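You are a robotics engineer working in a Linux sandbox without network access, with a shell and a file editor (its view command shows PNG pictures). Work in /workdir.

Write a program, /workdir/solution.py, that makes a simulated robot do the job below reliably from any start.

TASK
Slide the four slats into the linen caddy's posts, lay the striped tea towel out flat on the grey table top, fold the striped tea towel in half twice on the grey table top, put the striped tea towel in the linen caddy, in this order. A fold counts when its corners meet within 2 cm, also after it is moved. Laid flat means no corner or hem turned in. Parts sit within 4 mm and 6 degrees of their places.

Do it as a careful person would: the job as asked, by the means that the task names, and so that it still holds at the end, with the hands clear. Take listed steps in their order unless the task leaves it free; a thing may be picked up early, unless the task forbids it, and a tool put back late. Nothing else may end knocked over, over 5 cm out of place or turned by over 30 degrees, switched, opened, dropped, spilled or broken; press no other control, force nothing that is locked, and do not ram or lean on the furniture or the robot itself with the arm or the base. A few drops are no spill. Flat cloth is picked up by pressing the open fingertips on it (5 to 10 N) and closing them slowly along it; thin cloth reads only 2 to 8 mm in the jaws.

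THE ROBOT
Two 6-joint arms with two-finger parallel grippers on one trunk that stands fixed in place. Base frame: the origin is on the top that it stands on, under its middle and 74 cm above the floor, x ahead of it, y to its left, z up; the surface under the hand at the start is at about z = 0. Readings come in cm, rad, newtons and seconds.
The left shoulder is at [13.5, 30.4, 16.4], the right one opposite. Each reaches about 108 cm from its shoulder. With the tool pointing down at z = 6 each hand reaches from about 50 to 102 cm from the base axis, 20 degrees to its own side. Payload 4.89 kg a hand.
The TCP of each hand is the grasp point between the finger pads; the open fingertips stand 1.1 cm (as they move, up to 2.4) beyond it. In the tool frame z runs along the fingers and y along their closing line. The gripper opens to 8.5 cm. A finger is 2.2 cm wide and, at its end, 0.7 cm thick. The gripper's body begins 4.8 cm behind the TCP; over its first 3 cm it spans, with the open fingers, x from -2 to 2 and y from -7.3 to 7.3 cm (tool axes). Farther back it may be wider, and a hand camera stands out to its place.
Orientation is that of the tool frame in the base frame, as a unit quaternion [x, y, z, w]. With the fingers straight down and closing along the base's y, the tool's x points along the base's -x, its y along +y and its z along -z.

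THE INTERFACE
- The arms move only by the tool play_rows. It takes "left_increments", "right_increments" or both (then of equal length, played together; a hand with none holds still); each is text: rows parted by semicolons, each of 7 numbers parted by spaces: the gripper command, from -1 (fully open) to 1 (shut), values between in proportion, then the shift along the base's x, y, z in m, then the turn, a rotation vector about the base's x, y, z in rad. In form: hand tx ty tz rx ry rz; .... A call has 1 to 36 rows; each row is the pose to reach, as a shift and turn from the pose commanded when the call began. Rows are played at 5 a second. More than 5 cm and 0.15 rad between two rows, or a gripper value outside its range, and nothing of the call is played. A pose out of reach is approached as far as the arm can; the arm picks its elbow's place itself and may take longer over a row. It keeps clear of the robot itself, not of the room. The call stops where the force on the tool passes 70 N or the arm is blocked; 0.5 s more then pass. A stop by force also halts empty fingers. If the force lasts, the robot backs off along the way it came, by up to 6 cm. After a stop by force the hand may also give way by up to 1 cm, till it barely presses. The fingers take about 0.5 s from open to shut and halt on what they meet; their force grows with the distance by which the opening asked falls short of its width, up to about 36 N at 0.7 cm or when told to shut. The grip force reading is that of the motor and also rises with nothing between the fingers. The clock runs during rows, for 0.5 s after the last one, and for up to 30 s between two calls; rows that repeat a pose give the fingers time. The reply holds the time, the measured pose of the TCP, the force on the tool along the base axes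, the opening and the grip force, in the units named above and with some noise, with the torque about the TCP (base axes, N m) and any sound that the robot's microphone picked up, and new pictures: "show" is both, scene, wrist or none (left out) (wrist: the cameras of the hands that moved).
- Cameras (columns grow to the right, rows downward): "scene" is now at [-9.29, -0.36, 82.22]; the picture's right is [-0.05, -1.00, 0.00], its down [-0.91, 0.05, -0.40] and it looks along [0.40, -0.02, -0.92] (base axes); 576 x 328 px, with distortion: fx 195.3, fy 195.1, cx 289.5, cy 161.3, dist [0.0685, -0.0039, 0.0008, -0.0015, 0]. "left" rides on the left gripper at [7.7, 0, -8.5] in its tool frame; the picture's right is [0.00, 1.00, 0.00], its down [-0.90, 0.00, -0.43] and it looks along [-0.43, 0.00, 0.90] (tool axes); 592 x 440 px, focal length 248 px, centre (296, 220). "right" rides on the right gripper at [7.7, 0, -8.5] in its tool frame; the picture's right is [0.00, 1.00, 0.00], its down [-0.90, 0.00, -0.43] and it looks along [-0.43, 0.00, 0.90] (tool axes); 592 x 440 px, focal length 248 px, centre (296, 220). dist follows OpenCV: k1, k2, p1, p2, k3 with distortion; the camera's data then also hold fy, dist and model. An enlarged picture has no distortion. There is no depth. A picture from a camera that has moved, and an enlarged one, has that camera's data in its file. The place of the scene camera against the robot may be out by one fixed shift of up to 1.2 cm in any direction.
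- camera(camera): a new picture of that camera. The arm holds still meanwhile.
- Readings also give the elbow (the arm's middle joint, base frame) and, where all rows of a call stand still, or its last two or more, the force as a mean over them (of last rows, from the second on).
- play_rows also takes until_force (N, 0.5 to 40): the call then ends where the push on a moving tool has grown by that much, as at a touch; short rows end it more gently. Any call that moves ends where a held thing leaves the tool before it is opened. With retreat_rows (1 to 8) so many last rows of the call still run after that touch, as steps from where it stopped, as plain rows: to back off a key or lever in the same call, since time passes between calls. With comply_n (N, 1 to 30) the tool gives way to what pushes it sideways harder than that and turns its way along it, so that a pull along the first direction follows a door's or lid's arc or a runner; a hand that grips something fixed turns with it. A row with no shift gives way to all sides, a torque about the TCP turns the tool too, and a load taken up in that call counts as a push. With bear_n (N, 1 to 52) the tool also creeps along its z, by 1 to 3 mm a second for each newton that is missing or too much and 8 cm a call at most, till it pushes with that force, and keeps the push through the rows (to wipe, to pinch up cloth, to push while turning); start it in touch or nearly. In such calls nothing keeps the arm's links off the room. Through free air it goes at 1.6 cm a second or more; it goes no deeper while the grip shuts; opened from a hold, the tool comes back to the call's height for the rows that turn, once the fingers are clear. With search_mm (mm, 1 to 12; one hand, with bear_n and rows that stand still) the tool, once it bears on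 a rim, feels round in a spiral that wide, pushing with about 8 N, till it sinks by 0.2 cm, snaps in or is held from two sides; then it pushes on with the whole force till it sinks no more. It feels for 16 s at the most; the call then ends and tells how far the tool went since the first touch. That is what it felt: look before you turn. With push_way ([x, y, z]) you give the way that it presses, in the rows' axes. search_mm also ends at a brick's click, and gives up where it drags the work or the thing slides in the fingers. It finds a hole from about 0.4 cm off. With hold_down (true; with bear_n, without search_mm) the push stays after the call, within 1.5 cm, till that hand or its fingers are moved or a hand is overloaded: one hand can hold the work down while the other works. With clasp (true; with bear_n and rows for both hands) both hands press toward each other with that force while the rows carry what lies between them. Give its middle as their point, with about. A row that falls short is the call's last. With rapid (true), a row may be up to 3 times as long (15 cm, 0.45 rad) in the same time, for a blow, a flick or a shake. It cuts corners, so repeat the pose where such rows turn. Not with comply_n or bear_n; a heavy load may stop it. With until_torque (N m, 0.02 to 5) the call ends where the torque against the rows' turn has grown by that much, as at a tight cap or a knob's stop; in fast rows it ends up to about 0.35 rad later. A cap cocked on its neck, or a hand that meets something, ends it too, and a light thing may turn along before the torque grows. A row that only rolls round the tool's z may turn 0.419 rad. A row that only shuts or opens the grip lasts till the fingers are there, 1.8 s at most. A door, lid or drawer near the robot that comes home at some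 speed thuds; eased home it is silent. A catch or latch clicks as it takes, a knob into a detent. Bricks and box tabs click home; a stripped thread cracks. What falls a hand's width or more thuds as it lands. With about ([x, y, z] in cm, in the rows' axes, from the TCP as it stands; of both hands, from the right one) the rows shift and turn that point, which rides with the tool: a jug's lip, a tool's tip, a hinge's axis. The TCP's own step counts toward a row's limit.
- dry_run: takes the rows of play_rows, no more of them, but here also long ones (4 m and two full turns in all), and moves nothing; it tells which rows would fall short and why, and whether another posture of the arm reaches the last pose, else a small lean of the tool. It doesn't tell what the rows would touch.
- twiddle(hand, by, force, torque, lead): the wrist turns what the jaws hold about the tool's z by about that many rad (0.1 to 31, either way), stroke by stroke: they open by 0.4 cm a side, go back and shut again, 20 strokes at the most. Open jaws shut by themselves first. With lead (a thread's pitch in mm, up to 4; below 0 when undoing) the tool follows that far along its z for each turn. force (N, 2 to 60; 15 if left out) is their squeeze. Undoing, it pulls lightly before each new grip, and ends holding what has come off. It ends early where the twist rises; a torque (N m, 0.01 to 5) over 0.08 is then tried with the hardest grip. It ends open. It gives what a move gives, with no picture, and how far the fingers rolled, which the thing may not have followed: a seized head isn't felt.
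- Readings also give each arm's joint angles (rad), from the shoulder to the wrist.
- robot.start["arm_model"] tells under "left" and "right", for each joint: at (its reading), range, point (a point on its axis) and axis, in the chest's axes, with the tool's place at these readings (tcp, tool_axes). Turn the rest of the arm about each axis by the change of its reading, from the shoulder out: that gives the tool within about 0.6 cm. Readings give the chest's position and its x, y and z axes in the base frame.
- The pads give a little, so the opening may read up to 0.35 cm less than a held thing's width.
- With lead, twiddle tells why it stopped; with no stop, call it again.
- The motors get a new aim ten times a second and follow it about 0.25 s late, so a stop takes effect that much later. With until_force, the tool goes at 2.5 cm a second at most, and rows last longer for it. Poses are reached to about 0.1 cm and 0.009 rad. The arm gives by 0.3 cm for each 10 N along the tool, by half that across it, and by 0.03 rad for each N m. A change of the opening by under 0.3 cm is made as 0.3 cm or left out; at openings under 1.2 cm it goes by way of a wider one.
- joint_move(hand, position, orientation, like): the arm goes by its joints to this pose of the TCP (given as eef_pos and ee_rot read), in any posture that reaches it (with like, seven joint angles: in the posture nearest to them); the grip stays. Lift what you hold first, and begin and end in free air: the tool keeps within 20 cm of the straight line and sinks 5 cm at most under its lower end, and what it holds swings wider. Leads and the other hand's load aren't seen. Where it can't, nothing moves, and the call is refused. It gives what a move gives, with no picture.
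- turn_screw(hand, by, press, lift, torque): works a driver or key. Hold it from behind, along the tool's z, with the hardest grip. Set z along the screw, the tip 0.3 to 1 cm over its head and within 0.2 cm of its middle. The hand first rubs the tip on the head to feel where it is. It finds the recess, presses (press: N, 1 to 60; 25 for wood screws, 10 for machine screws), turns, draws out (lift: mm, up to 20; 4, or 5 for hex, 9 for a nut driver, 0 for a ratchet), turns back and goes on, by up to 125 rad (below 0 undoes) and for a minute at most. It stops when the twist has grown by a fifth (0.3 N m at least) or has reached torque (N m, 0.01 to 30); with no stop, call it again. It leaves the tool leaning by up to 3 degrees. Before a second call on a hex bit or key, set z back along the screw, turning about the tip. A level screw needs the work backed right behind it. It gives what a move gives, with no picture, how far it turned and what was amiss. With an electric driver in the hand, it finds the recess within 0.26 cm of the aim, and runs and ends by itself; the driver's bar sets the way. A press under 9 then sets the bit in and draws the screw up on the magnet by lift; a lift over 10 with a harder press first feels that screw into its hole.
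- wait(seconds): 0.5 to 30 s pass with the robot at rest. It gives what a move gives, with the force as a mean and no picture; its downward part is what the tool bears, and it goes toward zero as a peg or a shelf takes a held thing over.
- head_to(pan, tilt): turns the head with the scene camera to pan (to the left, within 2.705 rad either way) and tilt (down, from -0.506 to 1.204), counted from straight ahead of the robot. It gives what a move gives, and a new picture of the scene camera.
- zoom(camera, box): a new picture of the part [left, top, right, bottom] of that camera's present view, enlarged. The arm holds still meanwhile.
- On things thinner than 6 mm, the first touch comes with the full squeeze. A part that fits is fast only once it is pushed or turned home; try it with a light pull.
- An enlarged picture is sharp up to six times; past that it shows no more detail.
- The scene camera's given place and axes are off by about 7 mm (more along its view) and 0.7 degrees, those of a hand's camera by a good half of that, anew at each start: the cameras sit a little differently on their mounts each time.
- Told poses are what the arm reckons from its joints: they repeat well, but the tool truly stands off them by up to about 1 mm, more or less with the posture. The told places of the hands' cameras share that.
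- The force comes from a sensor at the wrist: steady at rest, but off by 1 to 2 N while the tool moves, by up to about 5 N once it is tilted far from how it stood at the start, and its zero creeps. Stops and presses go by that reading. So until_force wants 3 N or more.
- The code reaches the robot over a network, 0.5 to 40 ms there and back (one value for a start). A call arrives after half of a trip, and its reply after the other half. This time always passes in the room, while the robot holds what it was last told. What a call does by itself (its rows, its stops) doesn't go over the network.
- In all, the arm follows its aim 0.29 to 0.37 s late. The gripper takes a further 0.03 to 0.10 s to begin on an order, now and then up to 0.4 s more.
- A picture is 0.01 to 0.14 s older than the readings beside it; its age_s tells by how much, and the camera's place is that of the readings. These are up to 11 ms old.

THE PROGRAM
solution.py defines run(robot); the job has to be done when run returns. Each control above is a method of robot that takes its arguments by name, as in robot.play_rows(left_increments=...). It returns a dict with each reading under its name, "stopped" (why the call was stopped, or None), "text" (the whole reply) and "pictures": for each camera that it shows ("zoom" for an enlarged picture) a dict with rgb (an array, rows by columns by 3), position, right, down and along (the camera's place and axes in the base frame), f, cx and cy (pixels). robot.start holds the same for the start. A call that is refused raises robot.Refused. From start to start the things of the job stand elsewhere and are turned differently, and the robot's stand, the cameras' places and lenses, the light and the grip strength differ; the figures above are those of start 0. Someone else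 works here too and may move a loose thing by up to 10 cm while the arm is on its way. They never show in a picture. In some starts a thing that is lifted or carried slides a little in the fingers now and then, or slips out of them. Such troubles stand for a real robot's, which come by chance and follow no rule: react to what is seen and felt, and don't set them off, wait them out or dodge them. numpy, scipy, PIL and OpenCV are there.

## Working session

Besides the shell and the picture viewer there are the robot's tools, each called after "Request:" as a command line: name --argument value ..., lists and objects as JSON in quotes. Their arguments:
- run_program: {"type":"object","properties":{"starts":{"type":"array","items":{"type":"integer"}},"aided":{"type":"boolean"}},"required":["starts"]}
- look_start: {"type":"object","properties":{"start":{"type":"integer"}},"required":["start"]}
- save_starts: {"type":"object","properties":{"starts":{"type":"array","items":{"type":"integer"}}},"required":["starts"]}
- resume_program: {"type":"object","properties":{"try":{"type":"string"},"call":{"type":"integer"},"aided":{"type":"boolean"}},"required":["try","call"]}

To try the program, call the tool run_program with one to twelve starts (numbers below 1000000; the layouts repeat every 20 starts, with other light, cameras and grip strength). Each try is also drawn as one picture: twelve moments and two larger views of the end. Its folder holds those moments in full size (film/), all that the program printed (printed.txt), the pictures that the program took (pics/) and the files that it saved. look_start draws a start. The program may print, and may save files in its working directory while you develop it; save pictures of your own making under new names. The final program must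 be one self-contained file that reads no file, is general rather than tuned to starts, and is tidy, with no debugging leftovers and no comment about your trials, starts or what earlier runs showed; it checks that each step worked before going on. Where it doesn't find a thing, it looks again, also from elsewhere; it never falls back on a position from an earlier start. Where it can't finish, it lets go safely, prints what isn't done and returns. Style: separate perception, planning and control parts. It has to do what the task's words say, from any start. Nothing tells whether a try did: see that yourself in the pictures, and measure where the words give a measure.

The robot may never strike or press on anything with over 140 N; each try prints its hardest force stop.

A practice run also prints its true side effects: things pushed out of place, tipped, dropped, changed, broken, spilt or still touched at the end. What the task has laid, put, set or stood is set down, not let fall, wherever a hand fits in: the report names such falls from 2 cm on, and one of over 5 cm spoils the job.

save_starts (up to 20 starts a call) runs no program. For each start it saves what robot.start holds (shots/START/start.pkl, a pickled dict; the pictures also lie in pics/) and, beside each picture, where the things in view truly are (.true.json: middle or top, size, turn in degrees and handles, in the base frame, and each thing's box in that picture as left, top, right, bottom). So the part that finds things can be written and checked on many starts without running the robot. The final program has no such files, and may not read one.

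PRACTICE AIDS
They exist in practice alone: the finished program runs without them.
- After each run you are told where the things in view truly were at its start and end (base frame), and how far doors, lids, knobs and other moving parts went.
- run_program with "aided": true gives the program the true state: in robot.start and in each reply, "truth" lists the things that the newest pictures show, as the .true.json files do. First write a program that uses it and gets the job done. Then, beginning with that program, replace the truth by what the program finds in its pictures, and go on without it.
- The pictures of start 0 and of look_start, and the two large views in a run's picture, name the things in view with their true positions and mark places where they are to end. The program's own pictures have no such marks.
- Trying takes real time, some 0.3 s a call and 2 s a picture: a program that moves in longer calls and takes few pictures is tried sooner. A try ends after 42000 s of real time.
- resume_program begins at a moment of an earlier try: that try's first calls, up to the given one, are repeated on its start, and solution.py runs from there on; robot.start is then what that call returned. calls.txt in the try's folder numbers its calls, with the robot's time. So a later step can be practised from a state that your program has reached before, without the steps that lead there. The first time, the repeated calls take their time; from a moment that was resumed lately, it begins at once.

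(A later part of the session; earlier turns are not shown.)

```bash
cd /workdir && ls && ls src dev && wc -l src/* && cat build.sh && cat src/00_head.py src/10_geometry.py
```

```text
__pycache__
build.sh
dev
pics
runs
shots
solution.py
src
start0
v
dev:
base0.py
base6.py
e1.py
e2.py
e3.py
e4.py
e5.py
e6.py
e7.py
harness.py
lg.sh
lib.py
looks.py
mont.py
peeks.py
sh.sh
t1.py
t10.py
t11.py
t2.py
t3.py
t4.py
t5.py
t6.py
t7.py
t8.py
t9.py
x1.py
x2.py
x3.py
x4.py
x5.py
x6.py
x7.py
x8.py

src:
00_head.py
10_geometry.py
20_view.py
30_rigid.py
40_cloth.py
50_poses.py
52_slat_plans.py
54_towel_plans.py
60_control.py
70_survey.py
72_slats.py
74_towel.py
   53 src/00_head.py
  107 src/10_geometry.py
   63 src/20_view.py
  307 src/30_rigid.py
  177 src/40_cloth.py
   92 src/50_poses.py
   81 src/52_slat_plans.py
  110 src/54_towel_plans.py
  123 src/60_control.py
  137 src/70_survey.py
  171 src/72_slats.py
  216 src/74_towel.py
 1637 total
#!/bin/bash
# usage: build.sh [experiment]   (no argument: the final program)
cd /workdir
if [ -z "$1" ]; then cat src/*.py > solution.py; else cat src/*.py dev/harness.py dev/$1.py > solution.py; fi
python3 -m py_compile solution.py && wc -l solution.py
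"""Build the linen caddy, then spread, fold and stow the tea towel.

Lengths are in cm and angles in rad, in the robot's base frame, unless a name says otherwise.
The file has five parts: geometry, perception, planning, control and the job itself.
"""
import itertools
from collections import Counter
from dataclasses import dataclass, replace

import cv2
import numpy as np
from scipy import ndimage
from scipy.optimize import least_squares
from scipy.spatial.transform import Rotation

LEFT, RIGHT = "left", "right"
HANDS = (LEFT, RIGHT)
OTHER = {LEFT: RIGHT, RIGHT: LEFT}
UP = np.array([0.0, 0.0, 1.0])

# The arms.
SIDE = {LEFT: 1.0, RIGHT: -1.0}
ARM_BASE = {LEFT: np.array([6.0, 42.0]), RIGHT: np.array([6.0, -42.0])}
ARM_LENGTH = 80.0
WRIST_OFFSET = 13.5
WRIST_RANGE = 2.9
REACH = (28.0, 86.0)

# The gripper and its camera, in the tool frame.
FINGERS_DOWN = Rotation.from_quat([0.0, 1.0, 0.0, 0.0])
FULL_OPENING = 8.5
FINGERTIP = 2.45
FINGER_HALF_WIDTH = 1.1
CAMERA_PLACE = np.array([7.7, 0.0, -8.5])
CAMERA_AXES = np.array([[0.0, 1.0, 0.0], [-0.9028, 0.0, -0.43], [-0.43, 0.0, 0.9028]])
CLEAR_SIGHT = np.array([-0.15, 0.0, 0.9887])

# The caddy (x along its long side) and its slats.
CADDY_HALF = np.array([14.75, 11.75])
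CADDY_FLOOR = 0.8
POST_TOP = 6.4
POST_PLACE = np.array([13.97, 10.97])
POST_HALF = 0.78
SLOT_HALF = 0.37
SLOT_DEPTH = 1.0
LONG_SLAT, SHORT_SLAT = 25.9, 19.9
SLAT_HEIGHT = 5.0
SLAT_THICKNESS = 0.6
SLAT_TOP = CADDY_FLOOR + SLAT_HEIGHT
EDGE_RADIUS = 0.03

# The towel; its stripes run along the long hems.
TOWEL_LONG, TOWEL_SHORT = 45.0, 30.0


# ======================================================================================
# Geometry
# ======================================================================================

def unit(vector):
    vector = np.asarray(vector, float)
    return vector / np.maximum(np.linalg.norm(vector, axis=-1, keepdims=True), 1e-9)


def distance(a, b):
    return float(np.linalg.norm(np.subtract(a, b)))


def heading(vector):
    return float(np.arctan2(vector[1], vector[0]))


def direction(angle):
    return np.array([np.cos(angle), np.sin(angle)])


def left_of(vector):
    return np.array([-vector[1], vector[0]])


def at_height(xy, z=0.0):
    return np.array([xy[0], xy[1], z], float)


def wrap(angle, period=2 * np.pi):
    return (angle + period / 2) % period - period / 2


def spin(angle):
    return Rotation.from_rotvec(angle * UP)


def main_axis(points):
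    return np.linalg.eigh(np.cov(points.T))[1][:, -1]


def block(middle, half, top):
    """The eight corners of an upright block that stands on the table."""
    signs = itertools.product((-1, 1), (-1, 1), (0, 1))
    return np.array([[middle[0] + a * half[0], middle[1] + b * half[1], c * top] for a, b, c in signs])


@dataclass(frozen=True)
class Pose:
    place: np.ndarray
    turn: Rotation

    @property
    def yaw(self):
        return heading(self.turn.apply([1.0, 0.0, 0.0]))

    def outward(self, points):
        """From this frame to the base frame."""
        return self.turn.apply(points) + self.place

    def inward(self, points):
        """From the base frame to this frame."""
        return self.turn.inv().apply(np.asarray(points) - self.place)

    def shifted(self, shift):
        return Pose(self.place + shift, self.turn)

    def nudged(self, change):
        """Moved by a shift and a rotation vector, both in its own axes."""
        return Pose(self.outward(change[:3]), self.turn * Rotation.from_rotvec(change[3:]))

    def near(self, other, length, angle):
        return distance(self.place, other.place) < length and (self.turn * other.turn.inv()).magnitude() < angle

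    def inverse(self):
        return Pose(self.inward(np.zeros(3)), self.turn.inv())

    def __mul__(self, other):
        return Pose(self.outward(other.place), self.turn * other.turn)


@dataclass(frozen=True)
class Grid:
    """A map of the table from above: rows run along x and columns along y."""
    low: tuple
    high: tuple
    cell: float

    @property
    def shape(self):
        return tuple(int(round((b - a) / self.cell)) for a, b in zip(self.low, self.high))

    def places(self, cells):
        return np.add(self.low, np.asarray(cells, float) * self.cell)

    def cells(self, places):
        return (np.asarray(places, float)[..., :2] - self.low) / self.cell

    def points(self, z):
        flat = self.places(np.moveaxis(np.indices(self.shape), 0, -1))
        return np.dstack([flat, np.full(self.shape, z)])

    def sample(self, image, places):
        cells = np.moveaxis(self.cells(places), -1, 0)
        return ndimage.map_coordinates(image.astype(np.float32), cells, order=1)
```

```bash
cd /workdir && cat src/20_view.py src/40_cloth.py
```

```text
# ======================================================================================
# Perception: pictures
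# ======================================================================================

@dataclass(frozen=True)
class View:
    """A picture without distortion; the camera's x is its right, y its down, z its view."""
    rgb: np.ndarray
    camera: Pose
    focal: float
    centre: np.ndarray

    @staticmethod
    def of(picture):
        axes = np.array([picture["right"], picture["down"], picture["along"]], float)
        camera = Pose(np.array(picture["position"], float), Rotation.from_matrix(axes.T))
        centre = np.array([picture["cx"], picture["cy"]], float) - 0.5
        return View(np.asarray(picture["rgb"]), camera, float(picture["f"]), centre)

    @property
    def size(self):
        return np.array(self.rgb.shape[1::-1])

    def remounted(self, correction):
        return replace(self, camera=self.camera.nudged(correction))

    def pixels(self, points):
        points = np.asarray(points, float)
        local = self.camera.inward(points.reshape(-1, 3)).reshape(points.shape)
        return self.centre + self.focal * local[..., :2] / np.maximum(local[..., 2:], 0.1)

    def shows(self, pixels, margin=0):
        return np.all((pixels >= margin) & (pixels <= self.size - 1 - margin), axis=-1)

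    def colours(self, pixels):
        return cv2.remap(self.rgb.astype(np.float32), pixels.astype(np.float32), None,
                         cv2.INTER_LINEAR, borderMode=cv2.BORDER_REPLICATE)

    def from_above(self, grid, z):
        """The picture laid on a level plane, and the cells that it covers."""
        pixels = self.pixels(grid.points(z))
        return self.colours(pixels), self.shows(pixels)


LIGHTNESS, WARMTH, GREENNESS = range(3)


def tones(rgb):
    """Lightness, warmth (red over blue) and greenness, on a logarithmic scale."""
    red, green, blue = np.moveaxis(np.log(rgb + 12.0), -1, 0)
    return np.stack([(red + green + blue) / 3, red - blue, green - (0.7 * red + 0.3 * blue)], -1)


def tones_against_table(rgb, seen=None):
    """Tones of a picture, counted from those of the table, which is its commonest greyish colour."""
    tone = tones(cv2.GaussianBlur(rgb.astype(np.float32), (0, 0), 0.7))
    samples = tone.reshape(-1, 3) if seen is None else tone[seen]
    counts, bins = np.histogram(samples[:, WARMTH], np.arange(-0.4, 0.25, 0.02))
    warmth = bins[np.argmax(ndimage.uniform_filter1d(counts, 3))] + 0.01
    table = samples[np.abs(samples[:, WARMTH] - warmth) < 0.06]
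    return tone - np.median(table if len(table) else samples, axis=0)


# ======================================================================================
# Perception: the table and the towel
# ======================================================================================

TOWEL_MAP = Grid((16.0, -84.0), (82.0, 30.0), 0.15)
OUTLINE_STEP = 0.25
CLOTH_TOP = 0.25


@dataclass(frozen=True)
class Room:
    """The free part of the table: its far edge, its right edge and the caddy on its left."""
    far: float
    right: float
    caddy: Body

    @property
    def left(self):
        return float(self.caddy.corners()[:, 1].min())


def find_room(view, caddy):
    """Follow the table forward and to the right from under the camera until its grey ends."""
    rgb, seen = view.from_above(TOWEL_MAP, 0.0)
    off_table = ~seen | (tones_against_table(rgb, seen)[..., WARMTH] > 0.2)
    row, column = TOWEL_MAP.cells(view.camera.place).astype(int)
    band = int(18.0 / TOWEL_MAP.cell)
    shares = off_table[row:, column - band:column + band].mean(axis=1), off_table[row - band:row + band, column::-1].mean(axis=0)
    far, right = (np.argmax(np.r_[share, 1.0] > 0.5) * TOWEL_MAP.cell for share in shares)
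    return Room(view.camera.place[0] + far, view.camera.place[1] - right, caddy)


def disc(radius):
    size = 2 * int(round(radius / TOWEL_MAP.cell)) + 1
    return cv2.getStructuringElement(cv2.MORPH_ELLIPSE, (size, size))


def grown(mask, radius):
    change = cv2.dilate if radius > 0 else cv2.erode
    return change(mask.astype(np.uint8), disc(abs(radius))).astype(bool)


def parts_touching(mask, seeds):
    labels = ndimage.label(mask)[0]
    return mask & np.isin(labels, labels[seeds])


def hidden_by(points, view, z):
    """The cells at this height that lie behind the hull of these points."""
    eye = view.camera.place
    shadow = eye + (points - eye) * (eye[2] - z) / (eye[2] - points[:, 2:])
    cells = cv2.convexHull(np.round(TOWEL_MAP.cells(shadow)[:, ::-1]).astype(np.int32))
    return cv2.fillConvexPoly(np.zeros(TOWEL_MAP.shape, np.uint8), cells, 1).astype(bool)


def towel_cells(rgb, clear):
    """The cells of the towel and of its stripes. Shadows and sheen are soft, the towel's edge is sharp."""
    tone = tones_against_table(rgb, clear)
    stripes = clear & (tone[..., WARMTH] > 0.45) & (tone[..., LIGHTNESS] > -0.9)
    if stripes.sum() * TOWEL_MAP.cell ** 2 < 1.0:
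        return None
    red = np.log(cv2.GaussianBlur(rgb[..., 0], (0, 0), 0.8) + 12.0)
    white = np.percentile(red[grown(stripes, 1.0) & clear], 80)
    grey = np.median(np.r_[red[clear & (red < white - 0.25)], white - 0.25])
    slope = np.hypot(*np.gradient(red)) / TOWEL_MAP.cell
    plain = grown(clear & (slope < 0.2) & (red < (grey + white) / 2), -0.45) & ~grown(stripes, 2.0)
    markers = np.zeros(TOWEL_MAP.shape, np.int32)
    markers[parts_touching(plain, grown(~clear, 1.0))] = 1
    markers[stripes | (clear & (red > white - 0.15 * (white - grey)))] = 2
    levels = np.where(clear, np.clip(120 * (red - white) + 230, 30, 255), 0).astype(np.uint8)
    basin = clear & (cv2.watershed(np.dstack([levels] * 3), markers) != 1)
    nearest = ndimage.distance_transform_edt(grown(basin | ~clear, 0.45), return_distances=False, return_indices=True)
    cells = grown(grown(basin & (red > red[tuple(nearest)] + 0.15) | stripes, 0.3), -0.3)
    return ndimage.binary_fill_holes(cells), stripes


@dataclass(frozen=True)
class Corner:
    """A point of the outline, with the ways from it along the hem and along the short edge.

    The score tells how well the stripes and the angle there suit a true corner of the towel, the
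    freedom how much bare table lies beside its two edges.
    """
    place: np.ndarray
    hem: np.ndarray
    edge: np.ndarray
    score: float
    freedom: float

    @property
    def is_true(self):
        return self.score > 0.7

    @property
    def inward(self):
        return unit(self.hem + self.edge)


class Towel:
    """The towel as it lies: its cells on the map, its outline and the corners of that."""

    def __init__(self, cells, stripes):
        self.cells, self.stripes = cells, stripes
        self.area = cells.sum() * TOWEL_MAP.cell ** 2
        contour = max(cv2.findContours(cells.astype(np.uint8), cv2.RETR_EXTERNAL, cv2.CHAIN_APPROX_NONE)[0], key=len)
        points = ndimage.gaussian_filter1d(TOWEL_MAP.places(contour[:, 0, ::-1]), 1.0, axis=0, mode="wrap")
        run = np.r_[0.0, np.cumsum(np.linalg.norm(np.diff(points, axis=0), axis=1))]
        self.outline = np.column_stack([np.interp(np.arange(0, run[-1], OUTLINE_STEP), run, part) for part in points.T])
        self.middle = self.outline.mean(axis=0)
        self.corners = [self.corner_at(index) for index in self.bends()]

    @staticmethod
    def seen_in(view, room):
        """The towel on the free part of the table, if it is there."""
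        rgb, seen = view.from_above(TOWEL_MAP, CLOTH_TOP)
        x, y, _ = np.moveaxis(TOWEL_MAP.points(0.0), -1, 0)
        free = (x < room.far) & (y > room.right) & ~hidden_by(room.caddy.corners(), view, CLOTH_TOP)
        found = towel_cells(rgb, ndimage.binary_erosion(seen & free & (y < room.caddy.pose.place[1]), disc(0.45)))
        if found is None:
            return None
        cells, stripes = found
        labels, count = ndimage.label(cells)
        largest = np.argmax(ndimage.sum_labels(grown(stripes, 4.0), labels, range(1, count + 1))) + 1
        return Towel(labels == largest, stripes) if (labels == largest).sum() * TOWEL_MAP.cell ** 2 > 20.0 else None

    def bends(self):
        """Where the outline turns sharply outward."""
        span = int(2.0 / OUTLINE_STEP)
        before = unit(self.outline - np.roll(self.outline, span, axis=0))
        after = unit(np.roll(self.outline, -span, axis=0) - self.outline)
        turn = np.arctan2(before[:, 0] * after[:, 1] - before[:, 1] * after[:, 0], (before * after).sum(axis=1))
        turn *= np.sign(turn.sum())
        return np.flatnonzero((turn > 0.55) & (turn == ndimage.maximum_filter1d(turn, 2 * span + 1, mode="wrap")))

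    def corner_at(self, index):
        place = self.outline[index]
        steps = np.arange(int(0.5 / OUTLINE_STEP), int(3.5 / OUTLINE_STEP))
        arms = [self.outline.take(index + side * steps, axis=0, mode="wrap") for side in (-1, 1)]
        ways = [unit(arm[len(arm) // 2:].mean(axis=0) - arm[:len(arm) // 2].mean(axis=0)) for arm in arms]
        crookedness = sum(np.std(arm @ left_of(way)) for arm, way in zip(arms, ways))
        shape = np.clip(1.1 - (ways[0] @ ways[1]) ** 2 - crookedness, 0.0, 1.1)
        beside = [place + run * way - other for way, other in (ways, ways[::-1]) for run in np.arange(0.0, 8.0, 0.25)]
        freedom = 1.0 - TOWEL_MAP.sample(self.cells, beside).mean()
        return max((Corner(place, hem, edge, shape * self.stripe_match(place, hem, edge), freedom)
                    for hem, edge in (ways, ways[::-1])), key=lambda corner: corner.score)

    def stripe_match(self, place, hem, edge):
        """The share of lines across the hem on which a white band is followed by the wide stripe."""
        depths = np.arange(0.4, 4.6, 0.15)
        lines = place + np.arange(0.7, 4.0, 0.5)[:, None, None] * hem + depths[:, None] * edge
        orange = TOWEL_MAP.sample(self.stripes, lines) > 0.5
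        first = depths[orange.argmax(axis=1)]
        return float(np.mean((1.3 < first) & (first < 3.2) & (orange.sum(axis=1) >= 5)))

    def oblong(self):
        """The outline's outermost points: near left, far left, far right and near right."""
        angle = wrap(np.radians(cv2.minAreaRect(self.outline.astype(np.float32))[2]), np.pi / 2)
        diagonals = [direction(angle + 3 * np.pi / 4 - k * np.pi / 2) for k in range(4)]
        return np.array([self.outline[np.argmax(self.outline @ way)] + 0.15 * way for way in diagonals])

    def size(self):
        """The lengths of the oblong's left, far, right and near side."""
        corners = self.oblong()
        return np.linalg.norm(np.roll(corners, -1, axis=0) - corners, axis=1)

    def unevenness(self):
        """How far the outline strays from the oblong's sides."""
        corners = self.oblong().astype(np.float32)
        return max(abs(cv2.pointPolygonTest(corners, tuple(point), True)) for point in self.outline)

    def lies_flat(self):
        true_corners = [corner.place for corner in self.corners if corner.is_true]
        return (all(any(distance(place, corner) < 1.0 for place in true_corners) for corner in self.oblong())
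                and np.abs(self.size() - [TOWEL_SHORT, TOWEL_LONG] * 2).max() < 1.8
                and self.area > 0.95 * TOWEL_LONG * TOWEL_SHORT and self.unevenness() < 1.5)
```

```bash
cd /workdir && cat src/50_poses.py src/54_towel_plans.py src/60_control.py
```

```text
# ======================================================================================
# Planning: poses and paths of the hands
# ======================================================================================

def hand_pose(place, yaw, pitch=0.0):
    """Fingers down, the camera looking toward yaw; a positive pitch makes it look more steeply."""
    return Pose(np.array(place, float), spin(yaw) * Rotation.from_rotvec([0.0, pitch, 0.0]) * FINGERS_DOWN)


def viewpoint(target, yaw, pitch, stand_off):
    """The pose from which a hand's camera sees the target beside the fingers."""
    turn = hand_pose(target, yaw, pitch).turn
    return Pose(target - turn.apply(stand_off * CLEAR_SIGHT + CAMERA_PLACE), turn)


def tip_reach(width):
    """How far the fingertips stand beyond the TCP at this opening."""
    return FINGERTIP - 0.0243 * max(width - 1.07, 0.0) ** 2


def finger_skin(width):
    """Points on the fingers, in the tool frame; they get thicker toward the gripper's body."""
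    heights = np.linspace(0.0, 7.0, 15)
    thickness = np.interp(heights, [2.0, 3.7, 5.0], [0.8, 1.5, 3.1])
    return np.array([[x * FINGER_HALF_WIDTH, side * (width / 2 + part * thick), tip_reach(width) - height]
                     for height, thick in zip(heights, thickness)
                     for x, side, part in itertools.product((-1, 0, 1), (-1, 1), np.linspace(0, 1, 6))])


def arm_heading(hand, place):
    offset = np.asarray(place)[:2] - ARM_BASE[hand]
    return heading(offset) + SIDE[hand] * np.arcsin(min(WRIST_OFFSET / np.linalg.norm(offset), 1.0))


def wrist_angle(hand, place, yaw):
    return wrap(yaw - arm_heading(hand, place))


def easier_yaw(hand, place, yaw):
    """Of the two yaws with the same closing line, the one that twists the wrist less."""
    return yaw if abs(wrist_angle(hand, place, yaw)) <= np.pi / 2 else wrap(yaw + np.pi)


def within_reach(hand, place):
    return REACH[0] < distance(np.asarray(place)[:2], ARM_BASE[hand]) < REACH[1]


def reach_to_spare(hand, place):
    """How much farther out a hand could go at this height, with its fingers down."""
    stretched = np.sqrt(max(ARM_LENGTH ** 2 - (place[2] + 7.0) ** 2, 0.0)) + 10.0
    return np.hypot(stretched, WRIST_OFFSET) - distance(place[:2], ARM_BASE[hand])


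def yaw_and_lean(hand, pose):
    """A hand's turn as a yaw inside the wrist's range and a lean."""
    turn = pose.turn * FINGERS_DOWN.inv()
    yaw = 2 * np.arctan2(*turn.as_quat()[2:])
    yaw = arm_heading(hand, pose.place) + wrist_angle(hand, pose.place, yaw)
    return np.r_[yaw, (spin(-yaw) * turn).as_rotvec()]


def eased(rows):
    """Fractions of a way that speed up and slow down, and never step farther than 1 / rows."""
    ramp = np.array([0.2, 0.5, 0.8] if rows > 3 else [0.5] if rows > 1 else [])
    steps = np.r_[ramp, np.ones(max(int(np.ceil(rows - 2 * ramp.sum())), 1)), ramp[::-1]]
    return np.cumsum(steps) / steps.sum()


def straight_paths(starts, goals, step):
    """Paths on which the hands arrive together, going at most so many cm in a row."""
    turns = {hand: (yaw_and_lean(hand, starts[hand]), yaw_and_lean(hand, goals[hand])) for hand in goals}
    rows = max(max(distance(starts[hand].place, goals[hand].place), 32 * distance(*turns[hand])) for hand in goals)
    paths = {hand: [] for hand in goals}
    for part, (hand, (first, last)) in itertools.product(eased(rows / step), turns.items()):
        yaw, *lean = first + part * (last - first)
        place = starts[hand].place + part * (goals[hand].place - starts[hand].place)
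        paths[hand].append(Pose(place, spin(yaw) * Rotation.from_rotvec(lean) * FINGERS_DOWN))
    return paths


def paths_through(starts, stages, step):
    paths = {hand: [] for hand in stages[0]}
    for before, stage in zip([starts, *stages], stages):
        for hand, path in straight_paths(before, stage, step).items():
            paths[hand] += path
    return paths


def raised(pose, height):
    return pose.shifted(max(height - pose.place[2], 0.0) * UP)


# ======================================================================================
# Planning: the towel
# ======================================================================================

PINCH_OPENING = 3.6
PINCH_DEPTH = 1.2
PINCH_ASIDE = 1.3
HANDS_APART = 17.0
CADDY_BERTH = 4.0
HEM_SPAN = TOWEL_LONG - 2 * PINCH_ASIDE
FOLD_FLAP = 3.7


def tip_pose(place, height, yaw):
    """Fingers down, with their tips so high over this place."""
    return hand_pose(at_height(place, height + FINGERTIP), yaw)


def hand_yaw(pose):
    return wrap(pose.yaw + np.pi)


def edge_pinch(corner, along, inward, aside=PINCH_ASIDE):
    """A pinch near a corner whose jaws close across the edge that runs this way."""
    across = left_of(along) * np.sign(left_of(along) @ inward)
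    return tip_pose(corner + aside * along + PINCH_DEPTH * across, 0.0, heading(along))


def corner_pinch(hand, corner):
    """A true corner is taken by its hem; any other is squeezed from both sides."""
    if corner.is_true:
        pose = edge_pinch(corner.place, corner.hem, corner.edge)
    else:
        pose = tip_pose(corner.place + 2.0 * corner.inward, 0.0, heading(corner.inward))
    twist = wrist_angle(hand, pose.place, hand_yaw(pose))
    return Pose(pose.place, spin(np.clip(twist, 0.1 - WRIST_RANGE, WRIST_RANGE - 0.1) - twist) * pose.turn)


def can_pinch(hand, corner, room):
    pose = corner_pinch(hand, corner)
    fingers = pose.outward(finger_skin(PINCH_OPENING))
    return (within_reach(hand, pose.place) and pose.place[0] < room.far - 0.5 and pose.place[1] > room.right + 0.5
            and min(wall.gap(fingers) for wall in [room.caddy, *slots(room.caddy)]) > 0.2)


def leads_to(corner, place):
    """Whether this is a true corner whose hem may well end at that place."""
    way = place[:2] - corner.place
    return corner.is_true and corner.hem @ unit(way) > 0.8 and -7.0 < np.linalg.norm(way) - TOWEL_LONG < 1.5


def hem_ends(towel, room):
    """The two corners of a hem that lies open, one for each hand, if there are such."""
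    pairs = [{LEFT: left, RIGHT: right} for left, right in itertools.permutations(towel.corners, 2)
             if left.place[1] > right.place[1] and leads_to(left, right.place) and leads_to(right, left.place)
             and can_pinch(LEFT, left, room) and can_pinch(RIGHT, right, room)]
    return max(pairs, key=lambda pair: pair[LEFT].score + pair[RIGHT].score, default=None)


def first_hold(towel, room):
    """The hand and the corner by which a crumpled towel is taken up."""
    choices = [(hand, corner) for hand in HANDS for corner in towel.corners if can_pinch(hand, corner, room)]
    return max(choices, key=lambda choice: (choice[0] == RIGHT, choice[1].score + choice[1].freedom), default=None)


def next_hold(towel, room, hand, held):
    """The corner for the free hand: the other end of the held hem, or else the farthest one."""
    choices = [corner for corner in towel.corners
               if SIDE[hand] * (corner.place[1] - held[1]) > HANDS_APART and can_pinch(hand, corner, room)]
    return max(choices, default=None,
               key=lambda corner: (leads_to(corner, held), distance(corner.place, held[:2]) + 8.0 * corner.is_true))


def spread_middle(room):
    """Where the flat towel is to lie: beside the caddy, as far out as the table and the left arm allow."""
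    y = room.left - CADDY_BERTH - TOWEL_LONG / 2
    reach = ARM_BASE[LEFT][0] + np.sqrt(max(REACH[1] ** 2 - (y + FOLD_FLAP - ARM_BASE[LEFT][1]) ** 2, 0.0))
    return np.array([min(room.far - 1.0, max(reach + PINCH_ASIDE, 61.0)) - TOWEL_SHORT / 2, y])


def held_apart(middle, spacing, height, turn=0.0):
    """The two hands side by side, their cameras looking at each other."""
    return {hand: tip_pose(middle + SIDE[hand] * spacing / 2 * direction(turn + np.pi / 2), height,
                           turn - SIDE[hand] * np.pi / 2) for hand in HANDS}


def sweeping_paths(starts, goals, bend, step):
    """Paths that change height early (bend over 1) or late (below 1), as cloth is laid down or taken up."""
    paths = straight_paths(starts, goals, step)
    for hand, path in paths.items():
        low, high = sorted((starts[hand].place[2], goals[hand].place[2]))
        parts = np.clip([(pose.place[2] - low) / (high - low) for pose in path], 0.0, 1.0)
        paths[hand] = [pose.shifted((part ** bend - part) * (high - low) * UP) for pose, part in zip(path, parts)]
    return paths


def edge_pinches(ends, middle, asides=None):
    """Pinches at the two ends of one of the towel's sides."""
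    along = unit(ends[RIGHT] - ends[LEFT])
    return {hand: edge_pinch(ends[hand], SIDE[hand] * along, middle - ends[hand], (asides or {}).get(hand, PINCH_ASIDE))
            for hand in HANDS}


def fold_releases(targets, way, height, flap):
    """Where the hands let go, so that the corners in them fall on the targets."""
    along = unit(targets[RIGHT] - targets[LEFT])
    return {hand: tip_pose(targets[hand] + SIDE[hand] * PINCH_ASIDE * along - flap * way, height,
                           heading(SIDE[hand] * along)) for hand in HANDS}


# ======================================================================================
# Control
# ======================================================================================

MOST_ROWS = 36
CLEAR_HEIGHT = 13.0


class Setback(Exception):
    """A step has not worked; the message says what is amiss."""


class Arms:
    """Moves the two hands and keeps track of what they were last told."""

    def __init__(self, robot):
        self.robot = robot
        self.reading = robot.start
        self.aims = {hand: self.pose(hand) for hand in HANDS}
        self.widths = {hand: min(self.opening(hand), FULL_OPENING) for hand in HANDS}

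    def pose(self, hand):
        return Pose(np.array(self.reading[f"{hand}_eef_pos"]), Rotation.from_quat(self.reading[f"{hand}_ee_rot"]))

    def force(self, hand):
        return np.array(self.reading[f"{hand}_wrist_force"])

    def torque(self, hand):
        return np.array(self.reading[f"{hand}_wrist_torque"])

    def opening(self, hand):
        return float(self.reading[f"{hand}_opening"])

    def row(self, hand, pose, width):
        aim = self.aims[hand]
        numbers = [1 - 2 * width / FULL_OPENING, *(pose.place - aim.place) / 100,
                   *(pose.turn * aim.turn.inv()).as_rotvec()]
        return " ".join(f"{number:.5f}" for number in numbers)

    def follow(self, paths, widths=None, **options):
        """Play paths of equal length, with an opening for each row; returns why they stopped, if so."""
        count = len(next(iter(paths.values())))
        widths = {hand: [self.widths[hand]] * count for hand in paths} | (widths or {})
        for first in range(0, count, MOST_ROWS):
            rows = range(first, min(first + MOST_ROWS, count))
            texts = {f"{hand}_increments": "; ".join(self.row(hand, path[k], widths[hand][k]) for k in rows)
                     for hand, path in paths.items()}
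            self.reading = self.robot.play_rows(**texts, **options)
            stopped = self.reading["stopped"]
            for hand, path in paths.items():
                fell_short = not self.pose(hand).near(path[rows[-1]], 0.7, 0.04)
                self.aims[hand] = self.pose(hand) if stopped or fell_short else path[rows[-1]]
                self.widths[hand] = widths[hand][rows[-1]]
            if stopped:
                return stopped
        return None

    def move(self, *stages, step=4.5, width=None):
        """Go straight to each set of poses in turn."""
        paths = paths_through(self.aims, stages, step)
        widths = None if width is None else {hand: [width] * len(path) for hand, path in paths.items()}
        stopped = self.follow(paths, widths)
        if stopped:
            raise Setback(stopped)

    def travel(self, goals, height=CLEAR_HEIGHT, **options):
        """Go to these poses by a way that keeps above this height."""
        over = {hand: raised(goal, height) for hand, goal in goals.items()}
        stages = [over, goals] if any(goal.place[2] < height - 0.5 for goal in goals.values()) else [goals]
        if any(self.aims[hand].place[2] < height - 0.5 for hand in goals):
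            stages.insert(0, {hand: raised(self.aims[hand], height) for hand in goals})
        self.move(*stages, **options)

    def trim(self, hand, goal):
        """Take out what is left between a hand and its goal."""
        for _ in range(3):
            pose = self.pose(hand)
            if distance(pose.place[:2], goal.place[:2]) < 0.03 and (pose.turn * goal.turn.inv()).magnitude() < 0.003:
                break
            self.aims[hand] = pose
            self.move({hand: goal})

    def shift(self, hands, shift, step=4.5):
        self.move({hand: self.aims[hand].shifted(shift) for hand in hands}, step=step)

    def grip(self, hands, width):
        self.follow({hand: [self.aims[hand]] for hand in hands}, {hand: [width] for hand in hands})

    def rest(self, seconds=0.5):
        self.reading = self.robot.wait(seconds=seconds)

    def push(self, hand, shift, force, step=0.3):
        """Go slowly until the push has grown by this force; tells whether it did."""
        start = self.aims[hand]
        parts = np.linspace(0, 1, int(np.ceil(np.linalg.norm(shift) / step)) + 1)[1:]
        stopped = self.follow({hand: [start.shifted(part * np.asarray(shift)) for part in parts]}, until_force=force)
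        if stopped:
            self.aims[hand] = start.shifted(unit(shift) * ((self.pose(hand).place - start.place) @ unit(shift)))
        return bool(stopped)


class Cameras:
    """Takes enlarged pictures, corrected for how each hand camera truly sits on its mount."""

    def __init__(self, robot, arms):
        self.robot = robot
        self.arms = arms
        self.whole = {name: View.of(picture) for name, picture in robot.start["pictures"].items()}
        self.corrections = {name: np.zeros(6) for name in self.whole}

    def look(self, name, points):
        """A picture of the part of the camera's view that holds these points."""
        whole = self.whole[name]
        if name in HANDS:
            mount = Pose(CAMERA_PLACE, Rotation.from_matrix(CAMERA_AXES.T))
            whole = replace(whole, camera=self.arms.pose(name) * mount)
        pixels = whole.pixels(points)
        low = np.clip(pixels.min(axis=0) - 8, 0, whole.size - 100)
        high = np.clip(pixels.max(axis=0) + 8, low + 60, whole.size)
        reply = self.robot.zoom(camera=name, box=[int(edge) for edge in (*low, *high)])
        return View.of(reply["pictures"]["zoom"]).remounted(self.corrections[name])
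```

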